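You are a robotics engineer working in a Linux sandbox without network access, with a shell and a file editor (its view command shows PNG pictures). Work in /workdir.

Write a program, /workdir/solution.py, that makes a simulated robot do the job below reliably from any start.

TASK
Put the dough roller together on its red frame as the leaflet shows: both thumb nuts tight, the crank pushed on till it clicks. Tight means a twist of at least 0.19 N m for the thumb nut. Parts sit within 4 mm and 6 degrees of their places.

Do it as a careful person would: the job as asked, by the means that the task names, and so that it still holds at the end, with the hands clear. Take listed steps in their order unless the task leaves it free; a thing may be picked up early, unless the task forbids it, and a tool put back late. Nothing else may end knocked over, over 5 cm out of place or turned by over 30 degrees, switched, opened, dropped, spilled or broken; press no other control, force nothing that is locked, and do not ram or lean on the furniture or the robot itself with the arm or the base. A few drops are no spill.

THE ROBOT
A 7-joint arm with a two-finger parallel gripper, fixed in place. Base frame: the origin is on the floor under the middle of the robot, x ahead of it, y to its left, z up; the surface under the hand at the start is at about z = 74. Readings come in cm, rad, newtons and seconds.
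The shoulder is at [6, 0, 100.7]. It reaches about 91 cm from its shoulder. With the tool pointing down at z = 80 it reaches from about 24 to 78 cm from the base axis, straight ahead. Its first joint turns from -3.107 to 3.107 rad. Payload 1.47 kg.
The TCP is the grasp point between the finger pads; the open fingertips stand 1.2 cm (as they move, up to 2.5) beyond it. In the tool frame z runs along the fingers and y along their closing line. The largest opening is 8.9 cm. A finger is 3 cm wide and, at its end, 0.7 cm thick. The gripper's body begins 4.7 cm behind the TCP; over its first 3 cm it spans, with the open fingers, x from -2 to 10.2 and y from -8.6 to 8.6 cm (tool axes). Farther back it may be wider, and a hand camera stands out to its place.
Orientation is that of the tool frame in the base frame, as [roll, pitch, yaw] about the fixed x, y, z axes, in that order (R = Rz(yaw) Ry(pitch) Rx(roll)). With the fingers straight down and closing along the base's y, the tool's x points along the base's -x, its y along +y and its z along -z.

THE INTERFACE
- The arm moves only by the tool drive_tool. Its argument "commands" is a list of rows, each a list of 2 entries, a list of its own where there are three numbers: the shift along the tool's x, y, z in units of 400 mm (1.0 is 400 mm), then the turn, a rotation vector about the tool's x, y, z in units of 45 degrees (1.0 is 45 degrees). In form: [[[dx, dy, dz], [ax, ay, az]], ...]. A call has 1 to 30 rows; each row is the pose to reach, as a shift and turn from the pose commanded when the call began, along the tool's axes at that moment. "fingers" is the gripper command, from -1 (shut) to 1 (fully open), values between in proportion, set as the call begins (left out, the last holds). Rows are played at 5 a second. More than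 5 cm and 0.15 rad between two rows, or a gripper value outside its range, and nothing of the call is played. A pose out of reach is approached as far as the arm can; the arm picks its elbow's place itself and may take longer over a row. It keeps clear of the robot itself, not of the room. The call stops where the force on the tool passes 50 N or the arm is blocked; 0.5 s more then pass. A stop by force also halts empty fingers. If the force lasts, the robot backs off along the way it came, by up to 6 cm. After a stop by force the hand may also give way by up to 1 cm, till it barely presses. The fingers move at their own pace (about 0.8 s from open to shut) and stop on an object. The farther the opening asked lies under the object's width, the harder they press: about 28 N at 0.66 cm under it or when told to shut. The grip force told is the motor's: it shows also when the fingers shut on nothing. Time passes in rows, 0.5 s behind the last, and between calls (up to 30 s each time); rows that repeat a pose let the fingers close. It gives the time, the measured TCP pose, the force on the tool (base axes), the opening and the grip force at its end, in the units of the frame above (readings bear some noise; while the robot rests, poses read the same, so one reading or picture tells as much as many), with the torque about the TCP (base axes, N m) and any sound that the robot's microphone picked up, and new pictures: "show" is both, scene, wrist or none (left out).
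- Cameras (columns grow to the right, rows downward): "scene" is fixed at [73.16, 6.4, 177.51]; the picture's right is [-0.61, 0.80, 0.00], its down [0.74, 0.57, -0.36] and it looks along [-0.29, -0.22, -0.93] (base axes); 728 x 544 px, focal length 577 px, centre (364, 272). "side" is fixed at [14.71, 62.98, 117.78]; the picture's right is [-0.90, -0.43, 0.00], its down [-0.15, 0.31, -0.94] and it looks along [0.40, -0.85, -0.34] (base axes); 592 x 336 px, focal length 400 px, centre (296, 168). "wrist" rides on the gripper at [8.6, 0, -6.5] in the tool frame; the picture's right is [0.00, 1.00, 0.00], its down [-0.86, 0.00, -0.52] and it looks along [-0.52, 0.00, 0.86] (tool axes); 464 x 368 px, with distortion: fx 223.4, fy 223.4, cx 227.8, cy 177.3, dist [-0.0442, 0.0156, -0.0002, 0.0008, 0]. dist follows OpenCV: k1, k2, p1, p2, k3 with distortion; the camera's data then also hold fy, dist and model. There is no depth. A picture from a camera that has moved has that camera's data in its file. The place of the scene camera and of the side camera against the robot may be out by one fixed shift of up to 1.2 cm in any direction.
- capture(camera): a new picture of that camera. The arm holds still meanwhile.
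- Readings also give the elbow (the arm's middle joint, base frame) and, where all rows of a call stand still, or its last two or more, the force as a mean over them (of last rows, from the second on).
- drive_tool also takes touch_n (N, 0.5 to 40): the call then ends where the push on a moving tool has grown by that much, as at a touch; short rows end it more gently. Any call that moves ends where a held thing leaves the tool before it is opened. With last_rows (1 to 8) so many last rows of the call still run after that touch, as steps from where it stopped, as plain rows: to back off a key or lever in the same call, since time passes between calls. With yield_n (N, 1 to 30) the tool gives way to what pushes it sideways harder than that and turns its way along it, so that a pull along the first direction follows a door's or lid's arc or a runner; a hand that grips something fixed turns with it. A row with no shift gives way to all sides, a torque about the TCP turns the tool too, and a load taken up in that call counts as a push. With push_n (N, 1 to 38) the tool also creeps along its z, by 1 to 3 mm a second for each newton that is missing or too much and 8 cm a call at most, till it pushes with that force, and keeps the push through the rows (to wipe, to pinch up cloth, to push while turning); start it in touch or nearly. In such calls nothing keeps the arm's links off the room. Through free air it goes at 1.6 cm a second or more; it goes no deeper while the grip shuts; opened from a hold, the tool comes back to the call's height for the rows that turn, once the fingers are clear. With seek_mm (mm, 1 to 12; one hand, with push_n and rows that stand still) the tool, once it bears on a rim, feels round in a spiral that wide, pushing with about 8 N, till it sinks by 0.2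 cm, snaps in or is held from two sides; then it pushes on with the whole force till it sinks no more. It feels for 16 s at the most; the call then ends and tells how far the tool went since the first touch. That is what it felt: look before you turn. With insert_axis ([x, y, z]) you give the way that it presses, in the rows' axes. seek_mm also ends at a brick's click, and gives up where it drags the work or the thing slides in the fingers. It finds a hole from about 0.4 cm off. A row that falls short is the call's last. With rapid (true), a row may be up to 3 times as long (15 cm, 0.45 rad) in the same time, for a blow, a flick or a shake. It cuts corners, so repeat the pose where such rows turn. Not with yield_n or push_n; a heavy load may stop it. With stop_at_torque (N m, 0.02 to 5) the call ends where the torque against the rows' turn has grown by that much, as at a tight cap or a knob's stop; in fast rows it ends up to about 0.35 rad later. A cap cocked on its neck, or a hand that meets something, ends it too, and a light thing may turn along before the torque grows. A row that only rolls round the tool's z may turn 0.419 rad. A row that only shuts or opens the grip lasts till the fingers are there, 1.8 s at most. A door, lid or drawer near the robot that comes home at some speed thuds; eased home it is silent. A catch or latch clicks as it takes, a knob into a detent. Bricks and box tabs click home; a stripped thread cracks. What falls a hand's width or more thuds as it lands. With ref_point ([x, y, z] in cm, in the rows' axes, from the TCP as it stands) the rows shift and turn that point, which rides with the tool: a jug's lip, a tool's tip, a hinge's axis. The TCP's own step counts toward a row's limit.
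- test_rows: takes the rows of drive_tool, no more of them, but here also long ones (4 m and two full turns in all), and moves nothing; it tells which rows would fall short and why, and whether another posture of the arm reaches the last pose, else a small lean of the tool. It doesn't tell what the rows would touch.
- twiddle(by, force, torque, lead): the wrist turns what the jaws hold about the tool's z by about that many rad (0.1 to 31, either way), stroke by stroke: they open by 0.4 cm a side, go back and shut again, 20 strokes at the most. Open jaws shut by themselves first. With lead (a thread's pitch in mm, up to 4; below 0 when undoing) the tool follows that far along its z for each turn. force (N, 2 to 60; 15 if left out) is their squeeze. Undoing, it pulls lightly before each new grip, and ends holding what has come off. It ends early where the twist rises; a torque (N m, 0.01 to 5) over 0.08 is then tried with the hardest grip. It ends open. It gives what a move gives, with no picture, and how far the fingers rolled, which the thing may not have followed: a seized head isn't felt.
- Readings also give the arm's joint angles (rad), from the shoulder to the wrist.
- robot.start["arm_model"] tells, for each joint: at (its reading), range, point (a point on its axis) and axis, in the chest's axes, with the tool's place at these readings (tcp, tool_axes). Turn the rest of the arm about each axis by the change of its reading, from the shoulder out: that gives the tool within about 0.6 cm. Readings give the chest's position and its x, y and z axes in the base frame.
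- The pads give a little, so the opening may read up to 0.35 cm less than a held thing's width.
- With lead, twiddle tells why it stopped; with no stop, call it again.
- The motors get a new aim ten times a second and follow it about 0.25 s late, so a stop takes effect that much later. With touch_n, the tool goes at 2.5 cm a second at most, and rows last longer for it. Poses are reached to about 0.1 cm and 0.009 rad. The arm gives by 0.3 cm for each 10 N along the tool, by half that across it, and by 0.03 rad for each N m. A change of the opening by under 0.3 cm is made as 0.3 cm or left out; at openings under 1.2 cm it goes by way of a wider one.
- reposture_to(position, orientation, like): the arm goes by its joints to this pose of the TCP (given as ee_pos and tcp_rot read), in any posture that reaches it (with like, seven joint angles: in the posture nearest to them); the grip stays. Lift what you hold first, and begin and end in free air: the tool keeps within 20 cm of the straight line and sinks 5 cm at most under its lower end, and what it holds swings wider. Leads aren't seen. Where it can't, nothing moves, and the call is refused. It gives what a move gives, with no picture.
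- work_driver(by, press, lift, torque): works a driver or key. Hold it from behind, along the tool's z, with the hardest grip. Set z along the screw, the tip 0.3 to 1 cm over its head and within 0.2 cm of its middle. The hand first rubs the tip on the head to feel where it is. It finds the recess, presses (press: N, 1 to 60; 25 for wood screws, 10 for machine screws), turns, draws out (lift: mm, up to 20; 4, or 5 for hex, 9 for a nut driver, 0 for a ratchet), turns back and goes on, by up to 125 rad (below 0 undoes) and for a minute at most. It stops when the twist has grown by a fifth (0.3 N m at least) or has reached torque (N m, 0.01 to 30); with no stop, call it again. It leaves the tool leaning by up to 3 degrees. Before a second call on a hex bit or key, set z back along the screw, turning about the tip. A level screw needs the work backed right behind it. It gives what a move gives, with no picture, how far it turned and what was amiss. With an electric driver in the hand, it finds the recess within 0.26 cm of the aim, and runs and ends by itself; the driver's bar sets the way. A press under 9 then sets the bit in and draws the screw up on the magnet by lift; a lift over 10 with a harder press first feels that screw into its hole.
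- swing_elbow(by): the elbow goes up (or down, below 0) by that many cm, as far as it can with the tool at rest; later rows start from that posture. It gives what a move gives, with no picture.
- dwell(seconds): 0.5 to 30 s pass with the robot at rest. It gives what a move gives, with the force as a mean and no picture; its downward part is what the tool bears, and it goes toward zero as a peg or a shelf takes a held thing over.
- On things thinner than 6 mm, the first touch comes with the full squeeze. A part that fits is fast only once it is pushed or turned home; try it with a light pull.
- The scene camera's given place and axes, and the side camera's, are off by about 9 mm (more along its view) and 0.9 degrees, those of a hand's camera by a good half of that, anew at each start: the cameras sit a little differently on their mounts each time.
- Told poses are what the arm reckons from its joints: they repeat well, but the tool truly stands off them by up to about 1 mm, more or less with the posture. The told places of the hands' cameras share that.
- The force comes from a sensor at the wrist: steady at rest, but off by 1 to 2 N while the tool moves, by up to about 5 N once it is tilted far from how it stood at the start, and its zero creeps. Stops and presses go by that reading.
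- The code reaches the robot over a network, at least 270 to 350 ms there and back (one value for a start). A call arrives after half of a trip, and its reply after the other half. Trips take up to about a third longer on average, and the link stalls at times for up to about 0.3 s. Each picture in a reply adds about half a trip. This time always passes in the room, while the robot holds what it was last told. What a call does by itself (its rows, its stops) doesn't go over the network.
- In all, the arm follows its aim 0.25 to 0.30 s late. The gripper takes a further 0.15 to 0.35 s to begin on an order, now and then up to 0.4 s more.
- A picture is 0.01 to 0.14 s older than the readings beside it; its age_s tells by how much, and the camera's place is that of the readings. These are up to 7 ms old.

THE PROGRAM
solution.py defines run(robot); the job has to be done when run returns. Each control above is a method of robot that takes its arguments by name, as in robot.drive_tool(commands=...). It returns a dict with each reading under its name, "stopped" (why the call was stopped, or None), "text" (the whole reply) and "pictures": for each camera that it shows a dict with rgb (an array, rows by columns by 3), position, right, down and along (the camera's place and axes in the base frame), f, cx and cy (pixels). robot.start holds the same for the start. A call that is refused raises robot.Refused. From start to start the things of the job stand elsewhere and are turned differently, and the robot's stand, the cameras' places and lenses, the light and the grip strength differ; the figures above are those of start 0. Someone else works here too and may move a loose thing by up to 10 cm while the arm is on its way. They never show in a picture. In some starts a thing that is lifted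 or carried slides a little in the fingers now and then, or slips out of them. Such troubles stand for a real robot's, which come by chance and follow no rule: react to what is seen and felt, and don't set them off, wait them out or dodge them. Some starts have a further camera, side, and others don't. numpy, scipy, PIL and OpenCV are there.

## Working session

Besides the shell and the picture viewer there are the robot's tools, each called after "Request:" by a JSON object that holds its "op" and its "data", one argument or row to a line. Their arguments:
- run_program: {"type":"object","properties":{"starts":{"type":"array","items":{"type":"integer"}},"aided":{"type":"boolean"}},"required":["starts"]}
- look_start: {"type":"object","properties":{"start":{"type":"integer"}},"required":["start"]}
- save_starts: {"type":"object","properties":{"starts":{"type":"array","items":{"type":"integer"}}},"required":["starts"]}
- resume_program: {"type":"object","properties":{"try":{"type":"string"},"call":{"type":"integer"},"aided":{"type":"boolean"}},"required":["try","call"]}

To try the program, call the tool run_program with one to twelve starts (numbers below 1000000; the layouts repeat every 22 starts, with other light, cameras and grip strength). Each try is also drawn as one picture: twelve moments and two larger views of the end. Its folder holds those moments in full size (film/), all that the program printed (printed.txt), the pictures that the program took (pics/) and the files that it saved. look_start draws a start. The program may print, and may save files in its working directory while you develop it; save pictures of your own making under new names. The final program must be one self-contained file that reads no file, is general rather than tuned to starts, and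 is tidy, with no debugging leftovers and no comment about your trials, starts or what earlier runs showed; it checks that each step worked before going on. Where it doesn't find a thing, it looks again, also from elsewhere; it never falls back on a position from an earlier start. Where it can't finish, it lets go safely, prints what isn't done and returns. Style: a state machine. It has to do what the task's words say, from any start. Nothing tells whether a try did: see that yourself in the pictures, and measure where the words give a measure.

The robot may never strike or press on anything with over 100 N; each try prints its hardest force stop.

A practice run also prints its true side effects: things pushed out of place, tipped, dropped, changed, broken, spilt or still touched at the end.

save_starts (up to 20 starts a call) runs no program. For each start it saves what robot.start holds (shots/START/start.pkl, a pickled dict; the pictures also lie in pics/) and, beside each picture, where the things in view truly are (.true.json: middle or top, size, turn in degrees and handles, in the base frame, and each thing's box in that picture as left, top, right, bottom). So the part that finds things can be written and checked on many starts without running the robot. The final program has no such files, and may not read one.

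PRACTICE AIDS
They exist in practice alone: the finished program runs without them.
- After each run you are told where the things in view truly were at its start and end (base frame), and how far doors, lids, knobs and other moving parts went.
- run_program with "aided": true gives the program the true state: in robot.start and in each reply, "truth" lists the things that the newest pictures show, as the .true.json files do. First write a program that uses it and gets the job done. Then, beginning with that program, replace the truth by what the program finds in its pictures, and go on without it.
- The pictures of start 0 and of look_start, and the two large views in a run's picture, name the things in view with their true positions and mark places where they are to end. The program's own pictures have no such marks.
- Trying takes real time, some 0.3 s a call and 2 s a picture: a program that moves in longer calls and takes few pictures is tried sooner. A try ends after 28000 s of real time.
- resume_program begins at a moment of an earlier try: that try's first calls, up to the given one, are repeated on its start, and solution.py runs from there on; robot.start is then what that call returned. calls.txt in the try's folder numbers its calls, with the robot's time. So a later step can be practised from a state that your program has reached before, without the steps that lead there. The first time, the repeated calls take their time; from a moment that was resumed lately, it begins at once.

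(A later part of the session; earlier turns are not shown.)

```bash
cd /workdir; ls; wc -l src/*.py; cat tmp/build.sh; cat tmp/d3.py; cat tmp/rec.py
```

```text
pics
runs
shots
solution.py
src
start0
tmp
  184 src/a_geometry.py
  228 src/b_models.py
  281 src/c_vision.py
  175 src/d_motion.py
  103 src/e_world.py
  171 src/f_survey.py
  213 src/g_grasp.py
  179 src/h_fitting.py
   87 src/i_job.py
 1621 total
#!/bin/bash
# usage: build.sh devrun.py
cd /workdir
(for f in src/*.py; do cat $f; echo; echo; done; cat tmp/rec.py $1) > solution.py
python3 -c "import ast;ast.parse(open('solution.py').read())"
VERBOSE=False
def run(robot):
    import sys
    robot=Recorder(robot); np.set_printoptions(suppress=True)
    out=sys.stdout; sys.stdout=open('out.txt','w',buffering=1)
    try:
        job=Job(robot); job.run(job.survey)
    except Exception:
        traceback.print_exc(file=sys.stdout); traceback.print_exc(limit=-2,file=out)
    finally:
        sys.stdout=out
        print('done',sum(s.done for s in job.steps),'setbacks',[l.strip()[9:50] for l in open('out.txt') if l.startswith('setback')])
        robot.save(); dump_debug()


# ---- development only
import pickle, time, traceback
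class Recorder:
    def __init__(s, robot):
        s._r=robot; s.start=robot.start; s.Refused=robot.Refused; s.log=[]; s.t0=time.time()
    def __getattr__(s, name):
        def call(**kw):
            t=time.time(); r=getattr(s._r,name)(**kw); s.log.append((name,kw,r,time.time()-t))
            if VERBOSE:
                o={k:v for k,v in kw.items() if k!='commands'}
                extra={k:v for k,v in r.items() if k not in ('stopped','text','t','ee_pos','tcp_rot','contact_force','torque','opening','grasp_force','joint angles','elbow',"joints allow a turn about the tool's z of",'chest position','chest axes','pictures','truth','taken','mean force') and not k.startswith('stopped in')}
                print(f"  #{len(s.log)+BASE}",name[:5],len(kw.get('commands',[])),o,'->',r.get('t'),r.get('ee_pos'),'F',r.get('contact_force'),'w',r.get('opening'),(r.get('stopped') or '')[:70],extra or '')
            return r
        return call
    def calls(s): return BASE+sum(l[0]!='capture' for l in s.log)
    def keep(s,job):
        b=job.bench
        pickle.dump(dict(call=s.calls(),frame=b.frame,leaflet=b.leaflet,rest=b.rest,mounts=b.arm.mounts,aim=b.arm.aim,shoulder=b.arm.shoulder,
            parts=[(p.pose,p.fitted,p.last_seen,p.tumbled) for p in b.parts],steps=[(t.done,t.seat,None if t.part is None else b.parts.index(t.part)) for t in job.steps]),open(f'state{sum(t.done for t in job.steps):02d}_{s.calls()}.pkl','wb'))
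    def save(s):
        pickle.dump((s.start,s.log),open('log.pkl','wb')); print('real',round(time.time()-s.t0),'in calls',round(sum(l[3] for l in s.log)))
VERBOSE=True; BASE=0
DEBUG=[]
def dump_debug():
    for i,(p,bodies) in enumerate(DEBUG):
        sc=2; im=cv2.resize((255*(np.clip(p.rgb[...,::-1],0,255)/255)**.75).astype('u1'),None,fx=sc,fy=sc,interpolation=cv2.INTER_CUBIC)
        for k,(sh,T) in enumerate(bodies):
            _,px,_,_=p.edge_samples(sh,T,[b for b in bodies if b[1] is not T])
            for u,v in (px+.5)*sc-.5: cv2.circle(im,(int(round(u)),int(round(v))),0 if k else 1,(255,255,0) if k else (0,255,0),-1)
        cv2.imwrite(f'dbg{i:03d}.jpg',im)
def restore(job,path):
    global BASE
    d=pickle.load(open(path,'rb')); b=job.bench; BASE=d['call']
    b.frame,b.leaflet,b.rest=d['frame'],d['leaflet'],d['rest']; b.arm.mounts.update(d['mounts']); b.arm.aim=d['aim']; b.arm.shoulder=d['shoulder']
    for p,v in zip(b.parts,d['parts']): p.pose,p.fitted,p.last_seen,p.tumbled=v
    for t,(done,seat,k) in zip(job.steps,d['steps']): t.done,t.seat,t.part=done,seat,None if k is None else b.parts[k]
```

```bash
cd /workdir; cat src/a_geometry.py src/b_models.py
```

```text
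"""Assembles the dough roller on its red frame. Lengths are in cm, angles in rad, forces in N."""
import copy
import itertools

import cv2
import numpy as np
from scipy import ndimage
from scipy.spatial.transform import Rotation

TABLE = 74.0
X, Y, Z = np.eye(3)
DEG = np.pi / 180


# ---------------------------------------------------------------- poses (4 x 4 matrices)

def pose(position=(0, 0, 0), turn=(0, 0, 0)):
    """The pose with this position and this rotation vector."""
    T = np.eye(4)
    T[:3, :3] = cv2.Rodrigues(np.array(turn, float))[0]
    T[:3, 3] = position
    return T


def flat(x, y, yaw, z=TABLE):
    return pose((x, y, z), (0, 0, yaw))


def inverse(T):
    U = np.eye(4)
    U[:3, :3] = T[:3, :3].T
    U[:3, 3] = -U[:3, :3] @ T[:3, 3]
    return U


def apply(T, points):
    return np.asarray(points, float) @ T[:3, :3].T + T[:3, 3]


def shifted(T, by):
    return pose(by) @ T


def raised(T, height):
    return shifted(T, Z * height)


def at_height(T, z):
    return raised(T, z - T[2, 3])


def turn_of(T):
    return Rotation.from_matrix(T[:3, :3]).as_rotvec()


def yaw_of(T):
    return np.arctan2(T[1, 0], T[0, 0])


def wrap(angle, period=2 * np.pi):
    return (angle + period / 2) % period - period / 2


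def norm(v):
    return np.linalg.norm(v, axis=-1)


def span(low, high, step):
    return np.arange(low, high + step / 2, step)


def apart(A, B):
    return norm(A[:3, 3] - B[:3, 3])


def between(A, B, share):
    D = inverse(A) @ B
    return A @ pose(D[:3, 3] * share, turn_of(D) * share)


# ---------------------------------------------------------------- shapes

class Shape:
    """A body of boxes and axis-parallel cylinders, with sample points on its sharp edges."""

    def __init__(self, step=0.25):
        self.step = step
        self.lo, self.hi, self.round = np.zeros((0, 3)), np.zeros((0, 3)), np.zeros(0, int)
        self.points, self.tangents = np.zeros((0, 3)), np.zeros((0, 3))
        self.limbs = []

    def solid(self, x, y, z, round_about=-1):
        span = np.sort([x, y, z])
        self.lo, self.hi = np.vstack([self.lo, span[:, 0]]), np.vstack([self.hi, span[:, 1]])
        self.round = np.append(self.round, round_about)
        return span

    def samples(self, length):
        n = max(1, round(length / self.step))
        return (np.arange(n) + 0.5) / n

    def line(self, a, b):
        a, b = np.array(a, float), np.array(b, float)
        share = self.samples(norm(b - a))
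        self.points = np.vstack([self.points, a + np.outer(share, b - a)])
        self.tangents = np.vstack([self.tangents, np.tile((b - a) / norm(b - a), (len(share), 1))])

    def arc(self, axis, centre, radius, start=0.0, end=2 * np.pi):
        u, v = np.eye(3)[(axis + 1) % 3], np.eye(3)[(axis + 2) % 3]
        angle = start + (end - start) * self.samples(max(radius, 1.5 * self.step) * (end - start))[:, None]
        self.points = np.vstack([self.points, centre + radius * (np.cos(angle) * u + np.sin(angle) * v)])
        self.tangents = np.vstack([self.tangents, np.cos(angle) * v - np.sin(angle) * u])

    def box(self, x, y, z):
        span = self.solid(x, y, z)
        for axis in range(3):
            for i, j in itertools.product((0, 1), repeat=2):
                a = np.zeros(3)
                a[(axis + 1) % 3], a[(axis + 2) % 3] = span[(axis + 1) % 3, i], span[(axis + 2) % 3, j]
                self.line(a + np.eye(3)[axis] * span[axis, 0], a + np.eye(3)[axis] * span[axis, 1])

    def rod(self, axis, centre, radius, ends, rims=(True, True)):
        """A cylinder; `centre` holds its two other coordinates in x, y, z order."""
        span = [(c - radius, c + radius) for c in centre]
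        span.insert(axis, ends)
        self.solid(*span, round_about=axis)
        a, b = (np.insert(np.array(centre, float), axis, end) for end in ends)
        for end, rim in zip((a, b), rims):
            if rim:
                self.arc(axis, end, radius)
        self.limbs.append((a + np.outer(self.samples(norm(b - a)), b - a), np.eye(3)[axis], radius))

    def finish(self):
        """Drops the edge samples that lie where two solids join smoothly."""
        u = np.cross(self.tangents, np.eye(3)[np.argmin(abs(self.tangents), axis=1)])
        v = np.cross(self.tangents, u)
        filled = sum((self.distance(self.points + 0.02 * (i * u + j * v)) < 0).astype(int)
                     for i in (-1, 1) for j in (-1, 1))
        keep = (filled < 4) & ((filled != 2) | (abs(self.tangents).max(axis=1) < 1 - 1e-9))
        self.points, self.tangents = self.points[keep], self.tangents[keep]
        return self

    def distance(self, points):
        """Signed distance of points to the body."""
        half = (self.hi - self.lo) / 2
        d = points[:, None] - (self.hi + self.lo) / 2
        q = abs(d) - half
        for k in np.flatnonzero(self.round >= 0):
            i, j = (self.round[k] + 1) % 3, (self.round[k] + 2) % 3
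            q[:, k, i], q[:, k, j] = np.hypot(d[:, k, i], d[:, k, j]) - half[k, i], -1e3
        return (norm(np.maximum(q, 0)) + np.minimum(q.max(axis=2), 0)).min(axis=1)

    def hides(self, points, eye, grow=-0.03):
        """Whether the body, grown by `grow`, stands between the eye and each point."""
        ray = eye - points
        ray = np.where(abs(ray) < 1e-9, 1e-9, ray)[:, None]
        a, b = (self.lo - grow - points[:, None]) / ray, (self.hi + grow - points[:, None]) / ray
        near, far = np.maximum(np.minimum(a, b).max(axis=2), 0), np.minimum(np.maximum(a, b).min(axis=2), 1)
        for k in np.flatnonzero((self.round >= 0) & (near < far).any(axis=0)):
            across = np.arange(3) != self.round[k]
            radius = (self.hi[k] - self.lo[k])[across][0] / 2 + grow
            o, r = (points - (self.hi[k] + self.lo[k]) / 2)[:, across], ray[:, 0, across]
            mid = -(o * r).sum(axis=1) / (r * r).sum(axis=1)
            half = np.sqrt(np.maximum(radius ** 2 - norm(o + mid[:, None] * r) ** 2, 0)) / norm(r)
            near[:, k], far[:, k] = np.maximum(near[:, k], mid - half), np.minimum(far[:, k], mid + half)
        return (near < far).any(axis=1)

    def outline(self, eye):
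        """All edge samples for an eye at this place, the cylinders' limbs included."""
        points, tangents = [self.points], [self.tangents]
        for centres, axis, radius in self.limbs:
            to_eye = eye - centres[0]
            to_eye -= axis * (to_eye @ axis)
            cos = min(radius / max(norm(to_eye), 1e-6), 1.0)
            u = to_eye / max(norm(to_eye), 1e-6)
            for side in (-1, 1):
                points.append(centres + radius * (cos * u + side * np.sqrt(1 - cos ** 2) * np.cross(axis, u)))
                tangents.append(np.tile(axis, (len(centres), 1)))
        return np.vstack(points), np.vstack(tangents)

    def seen_from(self, eye):
        points, tangents = self.outline(eye)
        keep = ~self.hides(points, eye)
        return points[keep], tangents[keep]
# ---------------------------------------------------------------- the things of the job
# The frame's x runs from its label to its back and its y along the rollers, toward the gears.

FORK_Y, FORK_FLOOR, POST_TOP, STUD_X, STUD_TOP = 6.6, 5.2, 12.9, 1.98, 14.6
PEG_X, PEG_Y, PEG_FOOT, PEG_TOP = 4.4, 3.5, 7.3, 8.05
LOWER_AXLE, UPPER_AXLE, AXLE_END = 7.0, 10.5, 9.9
HUB_LENGTH, CRANK_ARM = 1.85, 4.45
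BOARD_HOLD, BOARD_SWING = 3.9, 15 * DEG
LEAFLET_WIDTH, LEAFLET_LENGTH, LEAFLET_SLOPE = 42.0, 30.0, 62 * DEG


def frame_shape():
    s = Shape(0.5)
    s.box((-7.2, 7.2), (-8, 8), (0, 0.65))
    for v in (-1, 1):
        y = (v * (FORK_Y - 0.58), v * (FORK_Y + 0.58))
        s.box((-1.2, 1.2), (v * 8, v * 10.2), (0, 0.22))
        s.box((-1.26, 1.26), y, (0.65, FORK_FLOOR))
        for u in (-1, 1):
            s.box((u * 1.26, u * 2.69), y, (0.65, POST_TOP))
            radius, top = (0.37, POST_TOP + 0.7) if u == v else (0.4, STUD_TOP - 0.1)
            s.rod(2, (u * STUD_X, v * FORK_Y), radius, (POST_TOP, top), (False, True))
            s.rod(2, (u * PEG_X, v * PEG_Y), 0.68, (0.65, PEG_FOOT))
            s.rod(2, (u * PEG_X, v * PEG_Y), 0.33, (PEG_FOOT, PEG_TOP), (False, True))
    return s.finish()


def block_shape(height, saddle_below, saddle_above):
    """An H-shaped block whose grooves ride on a fork's posts, with half-round saddles for the axles."""
    s, r = Shape(0.15), 0.53
    s.solid((-r, r), (-0.95, 0.95), (r * saddle_below, height - r * saddle_above))
    for u in (-1, 1):
        s.solid((u * r, u * 1.2), (-0.95, 0.95), (0, height))
        for v in (-1, 1):
            s.solid((u * 1.1, u * 1.6), (v * 0.645, v * 0.95), (0, height))
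            for x, y in ((1.2, 0.645), (1.6, 0.645), (1.6, 0.95)):
                s.line((u * x, v * y, 0), (u * x, v * y, height))
        for z, saddle, start in ((0, saddle_below, -np.pi / 2), (height, saddle_above, np.pi / 2)):
            half = [(r * saddle, 0.95), (1.6, 0.95), (1.6, 0.645), (1.2, 0.645)]
            corners = [(u * x, y, z) for x, y in half] + [(u * x, -y, z) for x, y in half[::-1]]
            for a, b in zip(corners, corners[1:] + corners[:int(saddle)]):
                s.line(a, b)
            if saddle:
                s.arc(1, (0, u * 0.95, z), r, start, start + np.pi)
    return s


def slab_shape(width, length, holes, bore):
    s = Shape(0.3)
    s.solid((-width / 2, width / 2), (-length / 2, length / 2), (0, 1))
    corners = [(u * width / 2, v * length / 2, 1) for u, v in ((1, 1), (-1, 1), (-1, -1), (1, -1))]
    for a, b in zip(corners, corners[1:] + corners[:1]):
        s.line(a, b)
    s.step = 0.12
    for x, y in holes:
        s.arc(2, (x, y, 1), bore)
    return s


def roller_shape(axle_end):
    s = Shape(0.3)
    s.rod(1, (0, 0), 1.6, (-5.4, 5.4))
    s.rod(1, (0, 0), 0.49, (-axle_end, -5.4), (True, False))
    s.rod(1, (0, 0), 0.49, (5.4, 7.9), (False, False))
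    s.rod(1, (0, 0), 1.78, (7.9, 8.8))
    return s


def nut_shape():
    s = Shape(0.15)
    s.rod(2, (0, 0), 1.3, (0.42, 1.5))
    s.arc(2, (0, 0, 1.5), 0.42)
    s.arc(2, (0, 0, 0), 0.42)
    s.rod(2, (0, 0), 0.8, (0, 0.42), (True, False))
    return s


def crank_shape():
    """The hub's back is at the origin, its bore opens along y and the arm runs along x."""
    s = Shape(0.15)
    s.rod(1, (0, 0), 0.9, (0, HUB_LENGTH))
    s.arc(1, (0, HUB_LENGTH, 0), 0.5)
    s.solid((0, CRANK_ARM + 0.6), (0, 0.48), (-0.55, 0.55))
    for y, z in itertools.product((0, 0.48), (-0.55, 0.55)):
        s.line((0.8, y, z), (CRANK_ARM, y, z))
    s.rod(1, (CRANK_ARM, 0), 0.85, (-3.22, -0.15), (True, False))
    return s


def box_shape(x, y, z, step=1.0):
    s = Shape(step)
    s.box(x, y, z)
    return s


def leaflet_shape():
    """The sheet alone; its x runs up the slope from the middle of its lower edge."""
    s, w = Shape(1.0), LEAFLET_WIDTH / 2
    s.solid((0, LEAFLET_LENGTH), (-w, w), (-0.4, 0))
    corners = [(0, -w, 0), (0, w, 0), (LEAFLET_LENGTH, w, 0), (LEAFLET_LENGTH, -w, 0)]
    for a, b in zip(corners, corners[1:] + corners[:1]):
        s.line(a, b)
    return s


def ramp(value, low, high):
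    return np.clip((value - low) / (high - low), 0, 1)


def tint(name, rgb):
    """How well colours, given against the table's own grey, suit a tint: from 0 to 1."""
    r, g, b = rgb[..., 0], rgb[..., 1], rgb[..., 2]
    level = (r + g + b) / 3 + 0.03
    if name == "red":
        return ramp((r - np.maximum(g, b)) / level, 0.25, 0.6) * ramp((r - g) / (abs(r - b) + 0.01), 0.55, 0.8)
    if name == "yellow":
        return ramp((g - b) / level, 0.2, 0.5) * ramp((r - g) / level, -0.05, 0.05)
    if name == "blue":
        return ramp((b - r) / level, 0.2, 0.6)
    grey = ramp((rgb.max(axis=-1) - rgb.min(axis=-1)) / (level + 0.2), 0.3, 0.17)
    if name == "black":
        return grey * ramp(level, 0.85, 0.55)
    if name == "white":
        return grey * ramp(level, 0.6, 1.3)
    return grey * ramp(level, 0.5, 0.8)


class Kind:
    """A kind of part: its shape, the patch that shows its tint, and the ways in which it can lie.

    It looks the same when turned by `period` about its z, and a plain view of it rates about `clarity`.
    """

    def __init__(self, name, shape, tint_name, patch, period, clarity, lyings):
        self.name, self.shape, self.tint, self.period, self.clarity = name, shape, tint_name, period, clarity
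        self.patch = np.array(list(itertools.product(*(np.linspace(a, b, n) for a, b, n in patch))))
        self.lyings = lyings

    def lying_of(self, T):
        """The way of lying that is nearest to a pose."""
        return min(self.lyings, key=lambda lying: norm(abs(lying.pose[2, :3]) - abs(T[2, :3]))
                   + abs(lying.pose[2, 2] - T[2, 2]) + 0.01 * abs(TABLE + lying.pose[2, 3] - T[2, 3]))


class Lying:
    """A part's pose over a point of the table, the height of its plainest edges and the quarter turns to right it."""

    def __init__(self, position, turn, level, flips=0):
        self.pose, self.level, self.flips = pose(position, np.multiply(turn, DEG)), level, flips


def block_kind(name, tint_name, height, below, above, clarity):
    patch = ((-0.9, 0.9, 5), (-0.6, 0.6, 3), (height - 0.6, height - 0.1, 2))
    lyings = [Lying((0, 0, 0), (0, 0, 0), height), Lying((0, height / 2, 0.95), (90, 0, 0), 1.9, 1),
              Lying((-height / 2, 0, 1.6), (0, 90, 0), 3.2, 1)]
    if below != above:
        lyings.append(Lying((0, 0, height), (180, 0, 0), height, 2))
    return Kind(name, block_shape(height, below, above), tint_name, patch, np.pi, clarity, lyings)


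def roller_kind(name, tint_name, axle_end):
    patch = ((-1.2, 1.2, 7), (8.25, 8.45, 2), (0.3, 1.0, 2))
    lyings = [Lying((0, 0, z), (0, 0, 0), z) for z in (2.4, 1.65)]
    return Kind(name, roller_shape(axle_end), tint_name, patch, 2 * np.pi, 0.38, lyings)


FLAT = [Lying((0, 0, 0), (0, 0, 0), 1.0)]
FRAME = Kind("frame", frame_shape(), "red", ((-5, 6.5, 12), (-7.3, 7.3, 14), (0.65, 0.65, 1)), np.pi, 0.5,
             [Lying((0, 0, 0), (0, 0, 0), 0.65)])
BRASS = block_kind("brass bearing block", "yellow", 1.8, False, True, 0.32)
SPACER = block_kind("spacer block", "white", 3.5, True, True, 0.28)
TOP_BLOCK = block_kind("top block", "black", 2.4, True, False, 0.38)
LONG_ROLLER = roller_kind("long-axled roller", "blue", AXLE_END)
SHORT_ROLLER = roller_kind("short-axled roller", "yellow", AXLE_END - 2)
BOARD = Kind("feed board", slab_shape(5, 10.4, [(0, -PEG_Y), (0, PEG_Y)], 0.42), "white",
             ((-1.9, 1.9, 4), (-4.6, 4.6, 9), (1, 1, 1)), np.pi, 0.7, FLAT)
PLATE = Kind("top plate", slab_shape(5.4, 15.6, itertools.product((-STUD_X, STUD_X), (-FORK_Y, FORK_Y)), 0.45),
             "steel", ((-2, 2, 4), (-5.5, 5.5, 9), (1, 1, 1)), np.pi, 0.65, FLAT)
NUT = Kind("thumb nut", nut_shape(), "black", ((-0.7, 0.7, 4), (-0.7, 0.7, 4), (1.2, 1.2, 1)), 0.0, 0.62,
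           [Lying((0, 0, 0), (0, 0, 0), 1.5), Lying((0, 0.96, 1.3), (90, 0, 0), 1.3, 1),
            Lying((0, 0, 1.5), (180, 0, 0), 1.08, 2)])
CRANK = Kind("crank", crank_shape(), "black", ((CRANK_ARM - 0.4, CRANK_ARM + 0.4, 3), (-2.8, -0.5, 7), (0, 0, 1)),
             2 * np.pi, 0.4, [Lying((0, 0, 0.9), (0, turn, 0), 0.9) for turn in (0, 180)])
LEAFLET = leaflet_shape()
ROLLER_REST = box_shape((-6.3, 6.3), (-5, 5), (0, 1.0))
FENCES = [box_shape((-40, 60), (-70, -56.5), (0, 80), 1e3), box_shape((-20, 25), (41, 90), (0, 4), 1e3),
          box_shape((18, 60), (48, 90), (0, 30), 1e3)]
LABEL = np.array([(-6.0, y, 0.65) for y in np.linspace(-3.8, 3.8, 15)])


# ---------------------------------------------------------------- the hand and the arm

FULL_OPENING = 8.9
WRIST_BACK, WRIST_OFFSET, UPPER_ARM, FOREARM = 24.7, 7.6, 29.77, 35.12
POINTING_DOWN = pose(turn=(0, np.pi, 0))
HAND_SHAPES = {}


def tip_length(opening):
    """How far the fingertips stand beyond the TCP."""
    return np.sqrt(5.5 ** 2 - (opening / 2 - 0.9) ** 2) - 2.99


def hand_shape(opening):
    opening = round(float(opening), 1)
    if opening not in HAND_SHAPES:
        s, tip, pad = Shape(0.8), tip_length(opening), opening / 2
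        widest = min(pad + 5.1, 7.05 + (pad - 2.2) * 0.72)
        for v in (-1, 1):
            s.box((-1.6, 1.6), (v * pad, v * (pad + 0.7)), (tip - 4, tip))
            s.box((-1.3, 1.3), (v * pad, v * (pad + 1.15)), (tip - 3.5, tip - 0.25))
            s.box((-1.2, 1.2), (v * pad, v * (pad + 1.5)), (tip - 3.5, tip - 0.65))
            s.box((-1.6, 1.6), (v * (pad + 0.2), v * (pad + 2.2)), (tip - 6.5, tip - 3.5))
            s.box((-1.2, 1.2), (v * (pad + 2.2), v * (pad + 3.2)), (tip - 8, tip - 4.2))
            s.box((-0.9, 0.9), (v * (pad + 3.2), v * widest), (tip - 10, tip - 5.2))
        s.step = 1.2
        s.box((-2.3, 2.3), (-5.2, 5.2), (-7, -4.7))
        s.box((-3.0, 3.0), (-5.2, 5.2), (-11, -7))
        s.box((-3.9, 3.9), (-5.5, 5.5), (-20, -11))
        s.box((-5.7, -3), (-1.9, 1.9), (-12.6, -7.9))
        s.box((3, 7), (-0.6, 0.6), (-13, -7.4))
        s.fingers = copy.copy(s)
        s.box((7, 10.4), (-1.6, 1.6), (-9.2, -5))
        HAND_SHAPES[opening] = s
    return HAND_SHAPES[opening]


CAMERA_PLACE, CAMERA_LOOK = np.array([8.6, 0, -6.5]), np.array([-0.517, 0, 0.856])
```

```bash
cd /workdir; cat src/c_vision.py
```

```text
# ---------------------------------------------------------------- seeing

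def grain(image, light):
    """Edge strength from 0 to 1 times the edge normal's doubled angle, as complex numbers."""
    gx, gy = (cv2.Sobel(image, cv2.CV_32F, dx, 1 - dx, scale=0.125) / light[..., None] for dx in (1, 0))
    xx, yy, xy = (gx * gx).mean(axis=2), (gy * gy).mean(axis=2), (gx * gy).mean(axis=2)
    return (xx - yy + 2j * xy) / (cv2.dilate(xx + yy, np.ones((3, 3))) + 0.022 ** 2)


def sample(image, pixels, method=cv2.INTER_LINEAR):
    pixels = np.asarray(pixels, np.float32)
    grid = pixels if pixels.ndim == 3 else pixels[None]
    values = cv2.remap(image, grid[..., 0], grid[..., 1], method, borderMode=cv2.BORDER_REPLICATE)
    return values if pixels.ndim == 3 else values[0]


class Picture:
    """One picture with its camera's data and the robot's own parts that may hide things in it."""

    def __init__(self, camera, data, mounts, tool, own_parts):
        self.camera, self.mounts, self.tool, self.own_parts = camera, mounts, tool, own_parts
        self.told = pose(data["position"])
        self.told[:3, :3] = Rotation.from_matrix(np.array([data[k] for k in ("right", "down", "along")]).T).as_matrix()
        self.f = np.array([data["f"], data.get("fy", data["f"])])
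        self.centre = np.array([data["cx"], data["cy"]])
        self.dist = np.array(data.get("dist", np.zeros(5)), float)
        rgb = np.asarray(data["rgb"])
        self.size = np.array(rgb.shape[1::-1])
        few = rgb[::4, ::4].reshape(-1, 3) + 1.0
        few = few[few[:, 1] > np.percentile(few[:, 1], 30)]
        hue = few / few[:, 1:2]
        off = norm(hue - np.median(hue, axis=0))
        white = np.median(hue[off <= np.median(off)], axis=0)
        self.rgb = cv2.GaussianBlur((rgb / white).astype(np.float32), (0, 0), 0.6)
        small = cv2.resize(self.rgb.mean(axis=2), None, fx=0.25, fy=0.25, interpolation=cv2.INTER_AREA)
        table = cv2.medianBlur(np.clip(small, 0, 255).astype(np.uint8), 31 if camera == "wrist" else 21)
        self.light = cv2.GaussianBlur(cv2.resize(table.astype(np.float32), tuple(self.size)), (0, 0), 6) + 3
        self.plain = self.rgb / self.light[..., None]
        self.edges = grain(self.rgb, self.light).astype(np.complex64).view(np.float32).reshape(*rgb.shape[:2], 2)

    @property
    def pose(self):
        return self.told @ self.mounts[self.camera]

    def pixels(self, points):
        """Pixels of points that are given in the camera's frame."""
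        depth = np.maximum(points[..., 2], 0.5)
        x, y = np.clip(points[..., 0] / depth, -2, 2), np.clip(points[..., 1] / depth, -2, 2)
        k1, k2, p1, p2, k3 = self.dist
        rr = x * x + y * y
        radial = 1 + rr * (k1 + rr * (k2 + rr * k3))
        return np.stack([x * radial + 2 * p1 * x * y + p2 * (rr + 2 * x * x),
                         y * radial + 2 * p2 * x * y + p1 * (rr + 2 * y * y)], axis=-1) * self.f + self.centre

    def project(self, points):
        return self.pixels(apply(inverse(self.pose), points))

    def holds(self, pixels, border=4):
        return ((pixels > border) & (pixels < self.size - 1 - border)).all(axis=-1)

    def hidden(self, points, bodies):
        """Which of the points (base frame) lie behind these bodies or behind the robot."""
        out = np.zeros(len(points), bool)
        for shape, T in list(bodies) + self.own_parts:
            back = inverse(T)
            out |= shape.hides(apply(back, points), apply(back, self.pose[:3, 3]), 0.0)
        return out

    def uncovered(self, bodies):
        """A mask of the pixels that show neither these bodies nor the robot."""
        mask = np.ones(self.size[::-1], np.uint8)
        ticks = np.array(list(itertools.product(np.linspace(0, 1, 4), repeat=3)))
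        for shape, T in list(bodies) + self.own_parts:
            for lo, hi in zip(shape.lo, shape.hi):
                if shape is FRAME.shape and hi[2] < 1:
                    continue
                points = apply(inverse(self.pose) @ T, lo + ticks * (hi - lo))
                points = points[points[:, 2] > 1]
                if len(points) > 2:
                    cv2.fillConvexPoly(mask, cv2.convexHull(self.pixels(points).round().astype(np.int32)), 0)
        return cv2.erode(mask, np.ones((5, 5)), borderValue=0).astype(np.float32)

    def edge_samples(self, shape, T, bodies):
        """The visible edge samples of a body: their places on it, their pixels and the edges' normals."""
        M = inverse(self.pose) @ T
        points, tangents = shape.seen_from(inverse(M)[:3, 3])
        seen = apply(M, points)
        pixels = self.pixels(seen)
        along = (self.pixels(apply(M, points + 0.01 * tangents)) - pixels) / 0.01
        keep = self.holds(pixels) & (seen[:, 2] > 2) & (norm(along) * seen[:, 2] > 0.25 * self.f[0])
        share = len(points)
        keep[keep] = ~self.hidden(apply(T, points[keep]), bodies)
        along = along[keep] / norm(along[keep])[:, None]
        return points[keep], pixels[keep], along[:, ::-1] * (-1, 1), keep.sum() / max(share, 1)

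    def nearest_edges(self, pixels, normals, reach):
        """Offsets along the normals to the best edge within reach, and those edges' contrasts."""
        steps = np.arange(-reach - 1, reach + 1.01, 0.5)
        line = pixels[:, None] + steps[:, None] * normals[:, None]
        beside = (normals[:, ::-1] * (1, -1))[:, None]
        profile = sum(sample(self.rgb, line + k * beside, cv2.INTER_CUBIC) for k in (-1, 0, 1)) / 3
        slope = norm(profile[:, 2:] - profile[:, :-2]) / sample(self.light, pixels)[:, None]
        left, mid, right = slope[:, :-2], slope[:, 1:-1], slope[:, 2:]
        merit = np.where((mid > left) & (mid >= right), mid * np.exp(-0.5 * (steps[2:-2] / reach) ** 2), 0)
        rows, best = np.arange(len(pixels)), merit.argmax(axis=1)
        left, mid, right = left[rows, best], mid[rows, best], right[rows, best]
        offset = steps[2:-2][best] + 0.25 * (left - right) / np.minimum(left - 2 * mid + right, -1e-6)
        return offset, mid * (merit[rows, best] > 0)

    def support(self, shape, T, bodies):
        """How well the picture's edges bear out a body at this pose, and the share of it in view."""
        _, pixels, normals, share = self.edge_samples(shape, T, bodies)
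        if len(pixels) < 8:
            return 0.0, 0.0
        doubled = np.c_[normals[:, 0] ** 2 - normals[:, 1] ** 2, 2 * normals[:, 0] * normals[:, 1]]
        return float((sample(self.edges, pixels) * doubled).sum(axis=1).mean()), share

    def supports(self, shape, T, guesses, bodies):
        """A quick and lenient support for each of many poses near T."""
        points, _, normals, _ = self.edge_samples(shape, T, bodies)
        if len(points) < 8:
            return np.zeros(len(guesses))
        some = slice(None, None, len(points) // 100 + 1)
        doubled = np.c_[normals[:, 0] ** 2 - normals[:, 1] ** 2, 2 * normals[:, 0] * normals[:, 1]][some]
        edges, scores = cv2.GaussianBlur(self.edges, (0, 0), 1.2), []
        for M in np.array_split(inverse(self.pose) @ guesses, len(guesses) // 4000 + 1):
            pixels = self.pixels(points[some] @ M[:, :3, :3].transpose(0, 2, 1) + M[:, None, :3, 3])
            scores.append((sample(edges, pixels) * doubled).sum(axis=2).mean(axis=1))
        return np.concatenate(scores)

    def tint_at(self, name, points, bodies):
        """The mean match of a tint at the visible ones of these points; None if they are out of sight."""
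        pixels = self.project(points)
        pixels = pixels[self.holds(pixels, 1) & ~self.hidden(points, bodies)]
        return float(tint(name, sample(self.plain, pixels)).mean()) if len(pixels) > 2 else None

    def sharpness(self, point):
        """Pixels per cm at a point."""
        return self.f[0] / norm(self.pose[:3, 3] - point)


def fit(sightings, spread, reaches):
    """Finds the small changes x that lay the shapes' edges on the pictures' edges.

    A sighting is (picture, shape, place, bodies): place(x) is the shape's pose as that picture's camera
    has it, and the bodies may hide it. `spread` tells how large each entry of x is likely to be.
    """
    spread = np.array(spread, float)
    x = np.zeros(len(spread))
    nudges = np.vstack([0 * spread, 1e-4 * np.eye(len(x))])
    for reach in reaches:
        misses, slopes, trust = [], [], []
        for picture, shape, place, bodies in sightings:
            points, pixels, normals, _ = picture.edge_samples(shape, place(x), bodies)
            if len(points) < 6:
                continue
            offset, contrast = picture.nearest_edges(pixels, normals, reach)
            back = inverse(picture.pose)
            moved = np.array([((picture.pixels(apply(back @ place(x + d), points)) - pixels) * normals).sum(axis=1)
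                              for d in nudges])
            misses.append(moved[0] - offset)
            slopes.append((moved[1:] - moved[0]).T / 1e-4)
            trust.append(ramp(contrast, 0.02, 0.1))
        if not misses:
            break
        miss, J, trust = np.concatenate(misses), np.vstack(slopes), np.concatenate(trust)
        step = np.zeros(len(x))
        for scale in (1, 0.6, 0.4, 0.33, 0.33):
            weight = trust / (1 + ((miss + J @ step) / (scale * reach)) ** 2) ** 2 / max(1, reach / 1.5) ** 2
            step = -np.linalg.solve(J.T @ (J * weight[:, None]) + np.diag(spread ** -2.0),
                                    J.T @ (weight * miss) + x / spread ** 2)
        x = x + step
    return x


def slid(T, x):
    """The pose T moved over the table by x[0], x[1] and turned about the vertical by x[2]."""
    return pose(T[:3, 3] + (x[0], x[1], 0), (0, 0, x[2])) @ pose(-T[:3, 3]) @ T


def settle_on_table(kind, T, pictures, bodies, reaches):
    sightings = [(p, kind.shape, lambda x: slid(T, x), bodies) for p in pictures]
    return slid(T, fit(sightings, (1, 1, 0.3 if kind.period or abs(T[2, 2]) < 0.9 else 1e-6), reaches))


def rate(kind, T, pictures, bodies):
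    """How sure the pictures make it that a part of this kind is at T: 1 for a part in plain view."""
    total = weights = 0.0
    for picture in pictures:
        edges, share = picture.support(kind.shape, T, bodies)
        colour = picture.tint_at(kind.tint, apply(T, kind.patch), bodies) if share > 0.2 else None
        if colour is not None:
            weight = share ** 2 * picture.sharpness(T[:3, 3]) ** 2
            total, weights = total + weight * edges * (0.25 + 0.75 * colour), weights + weight
    return total / (weights + 2.0) / kind.clarity


def track(kind, T, pivot, spans, spread, pictures, bodies):
    """Finds a part that was thought to be at T and may have shifted along and turned about the pivot's axes.

    `spans` holds the values to try for the three shifts and the three turns.
    """
    changes = np.array(list(itertools.product(*spans)), float)
    moves = np.tile(np.eye(4), (len(changes), 1, 1))
    moves[:, :3, :3], moves[:, :3, 3] = Rotation.from_rotvec(changes[:, 3:]).as_matrix(), changes[:, :3]
    guesses = pivot @ moves @ inverse(pivot) @ T
    score = sum(picture.supports(kind.shape, T, guesses, bodies) for picture in pictures)
    starts = [0 * changes[0]]
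    for _ in range(4):
        starts.append(changes[score.argmax()])
        score[norm((changes - starts[-1]) * (1, 1, 1, 2, 2, 2)) < 0.3] = -1
    found = []
    for start in starts:
        def place(x):
            return pivot @ pose((start + x)[:3], (start + x)[3:]) @ inverse(pivot) @ T
        U = place(fit([(picture, kind.shape, place, bodies) for picture in pictures], spread, (4, 3, 2, 2)))
        found.append((U, rate(kind, U, pictures, bodies)))
    return max(found, key=lambda f: f[1] * (1 - 0.08 * min(apart(f[0], T), 1.5)))


class Overhead:
    """Pictures redrawn as seen from straight above, on a grid over a stretch of the table."""

    def __init__(self, pictures, bodies, middle, half, cell):
        self.pictures, self.cell = pictures, cell
        self.masks = [p.uncovered(bodies) for p in pictures]
        self.grid = np.stack(np.meshgrid(*(m + np.arange(-h, h, cell) for m, h in zip(middle, half))), axis=-1)

    def layer(self, z, tint_name):
        """The edges and the tint that the pictures agree on at one height."""
        points = np.dstack([self.grid, np.full(self.grid.shape[:2], z)]).astype(np.float32)
        edges = colour = total = 0
        for picture, mask in zip(self.pictures, self.masks):
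            pixels, eye = picture.project(points), picture.pose[:3, 3]
            reach = norm(points - eye)
            weight = sample(mask, pixels) * np.minimum(picture.f[0] / reach, 12) ** 2 * ((eye[2] - z) / reach) ** 2
            if weight.any():
                edges = edges + weight * grain(sample(picture.rgb, pixels), sample(picture.light, pixels))
                colour = colour + weight * tint(tint_name, sample(picture.plain, pixels))
                total = total + weight
        total = total + np.full(self.grid.shape[:2], 2.0)
        return edges / total, colour / total

    def stamp(self, points, values, radius):
        size = int(radius / self.cell) + 3
        kernel = np.zeros((2 * size + 1,) * 2, np.float32)
        spot = points[:, :2] / self.cell + size
        for corner in itertools.product((0, 1), repeat=2):
            cell = np.floor(spot).astype(int) + corner
            np.add.at(kernel, (cell[:, 1], cell[:, 0]), values * (1 - abs(spot - cell)).prod(axis=1) / len(points))
        return kernel

    def candidates(self, kind, lying, count, allowed=None):
        """The likeliest poses of a kind of part that lies in the given way."""
        period = kind.period if abs(lying.pose[2, 2]) > 0.9 else 2 * np.pi
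        z, lying = lying.level, lying.pose
        points, tangents = kind.shape.seen_from(apply(inverse(lying), (0, 0, 1e3)))
        points, tangents = apply(lying, points), tangents @ lying[:3, :3].T
        keep = (abs(points[:, 2] - z) < 0.6) & (abs(tangents[:, 2]) < 0.6)
        points, doubled = points[keep], -np.exp(2j * np.arctan2(tangents[keep, 1], tangents[keep, 0]))
        patch = apply(lying, kind.patch)
        radius = norm(np.vstack([points, patch])[:, :2]).max()
        edges, colour = self.layer(TABLE + z, kind.tint)
        layers = [np.ascontiguousarray(a, np.float32) for a in (edges.real, edges.imag, colour)]
        best, best_yaw = np.full(self.grid.shape[:2], -1.0), np.zeros(self.grid.shape[:2])
        for yaw in np.linspace(0, period, max(1, int(period / max(2 * self.cell / radius, 0.05))), endpoint=False):
            turn, turned = flat(0, 0, yaw), doubled * np.exp(2j * yaw)
            kernels = (self.stamp(apply(turn, points), turned.real, radius),
                       self.stamp(apply(turn, points), turned.imag, radius), self.stamp(apply(turn, patch), 1, radius))
            a, b, c = (cv2.filter2D(layer, -1, k, borderType=cv2.BORDER_CONSTANT) for layer, k in zip(layers, kernels))
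            score = (a + b) * (0.15 + c)
            best_yaw[score > best] = yaw
            best = np.maximum(best, score)
        if allowed is not None:
            best[~allowed(self.grid)] = -1
        found = []
        while len(found) < count and best.max() > 0.06:
            peak = np.unravel_index(best.argmax(), best.shape)
            found.append(flat(*self.grid[peak], best_yaw[peak]) @ lying)
            best[norm(self.grid - self.grid[peak]) < max(1.5, 0.5 * radius)] = -1
        return found
```

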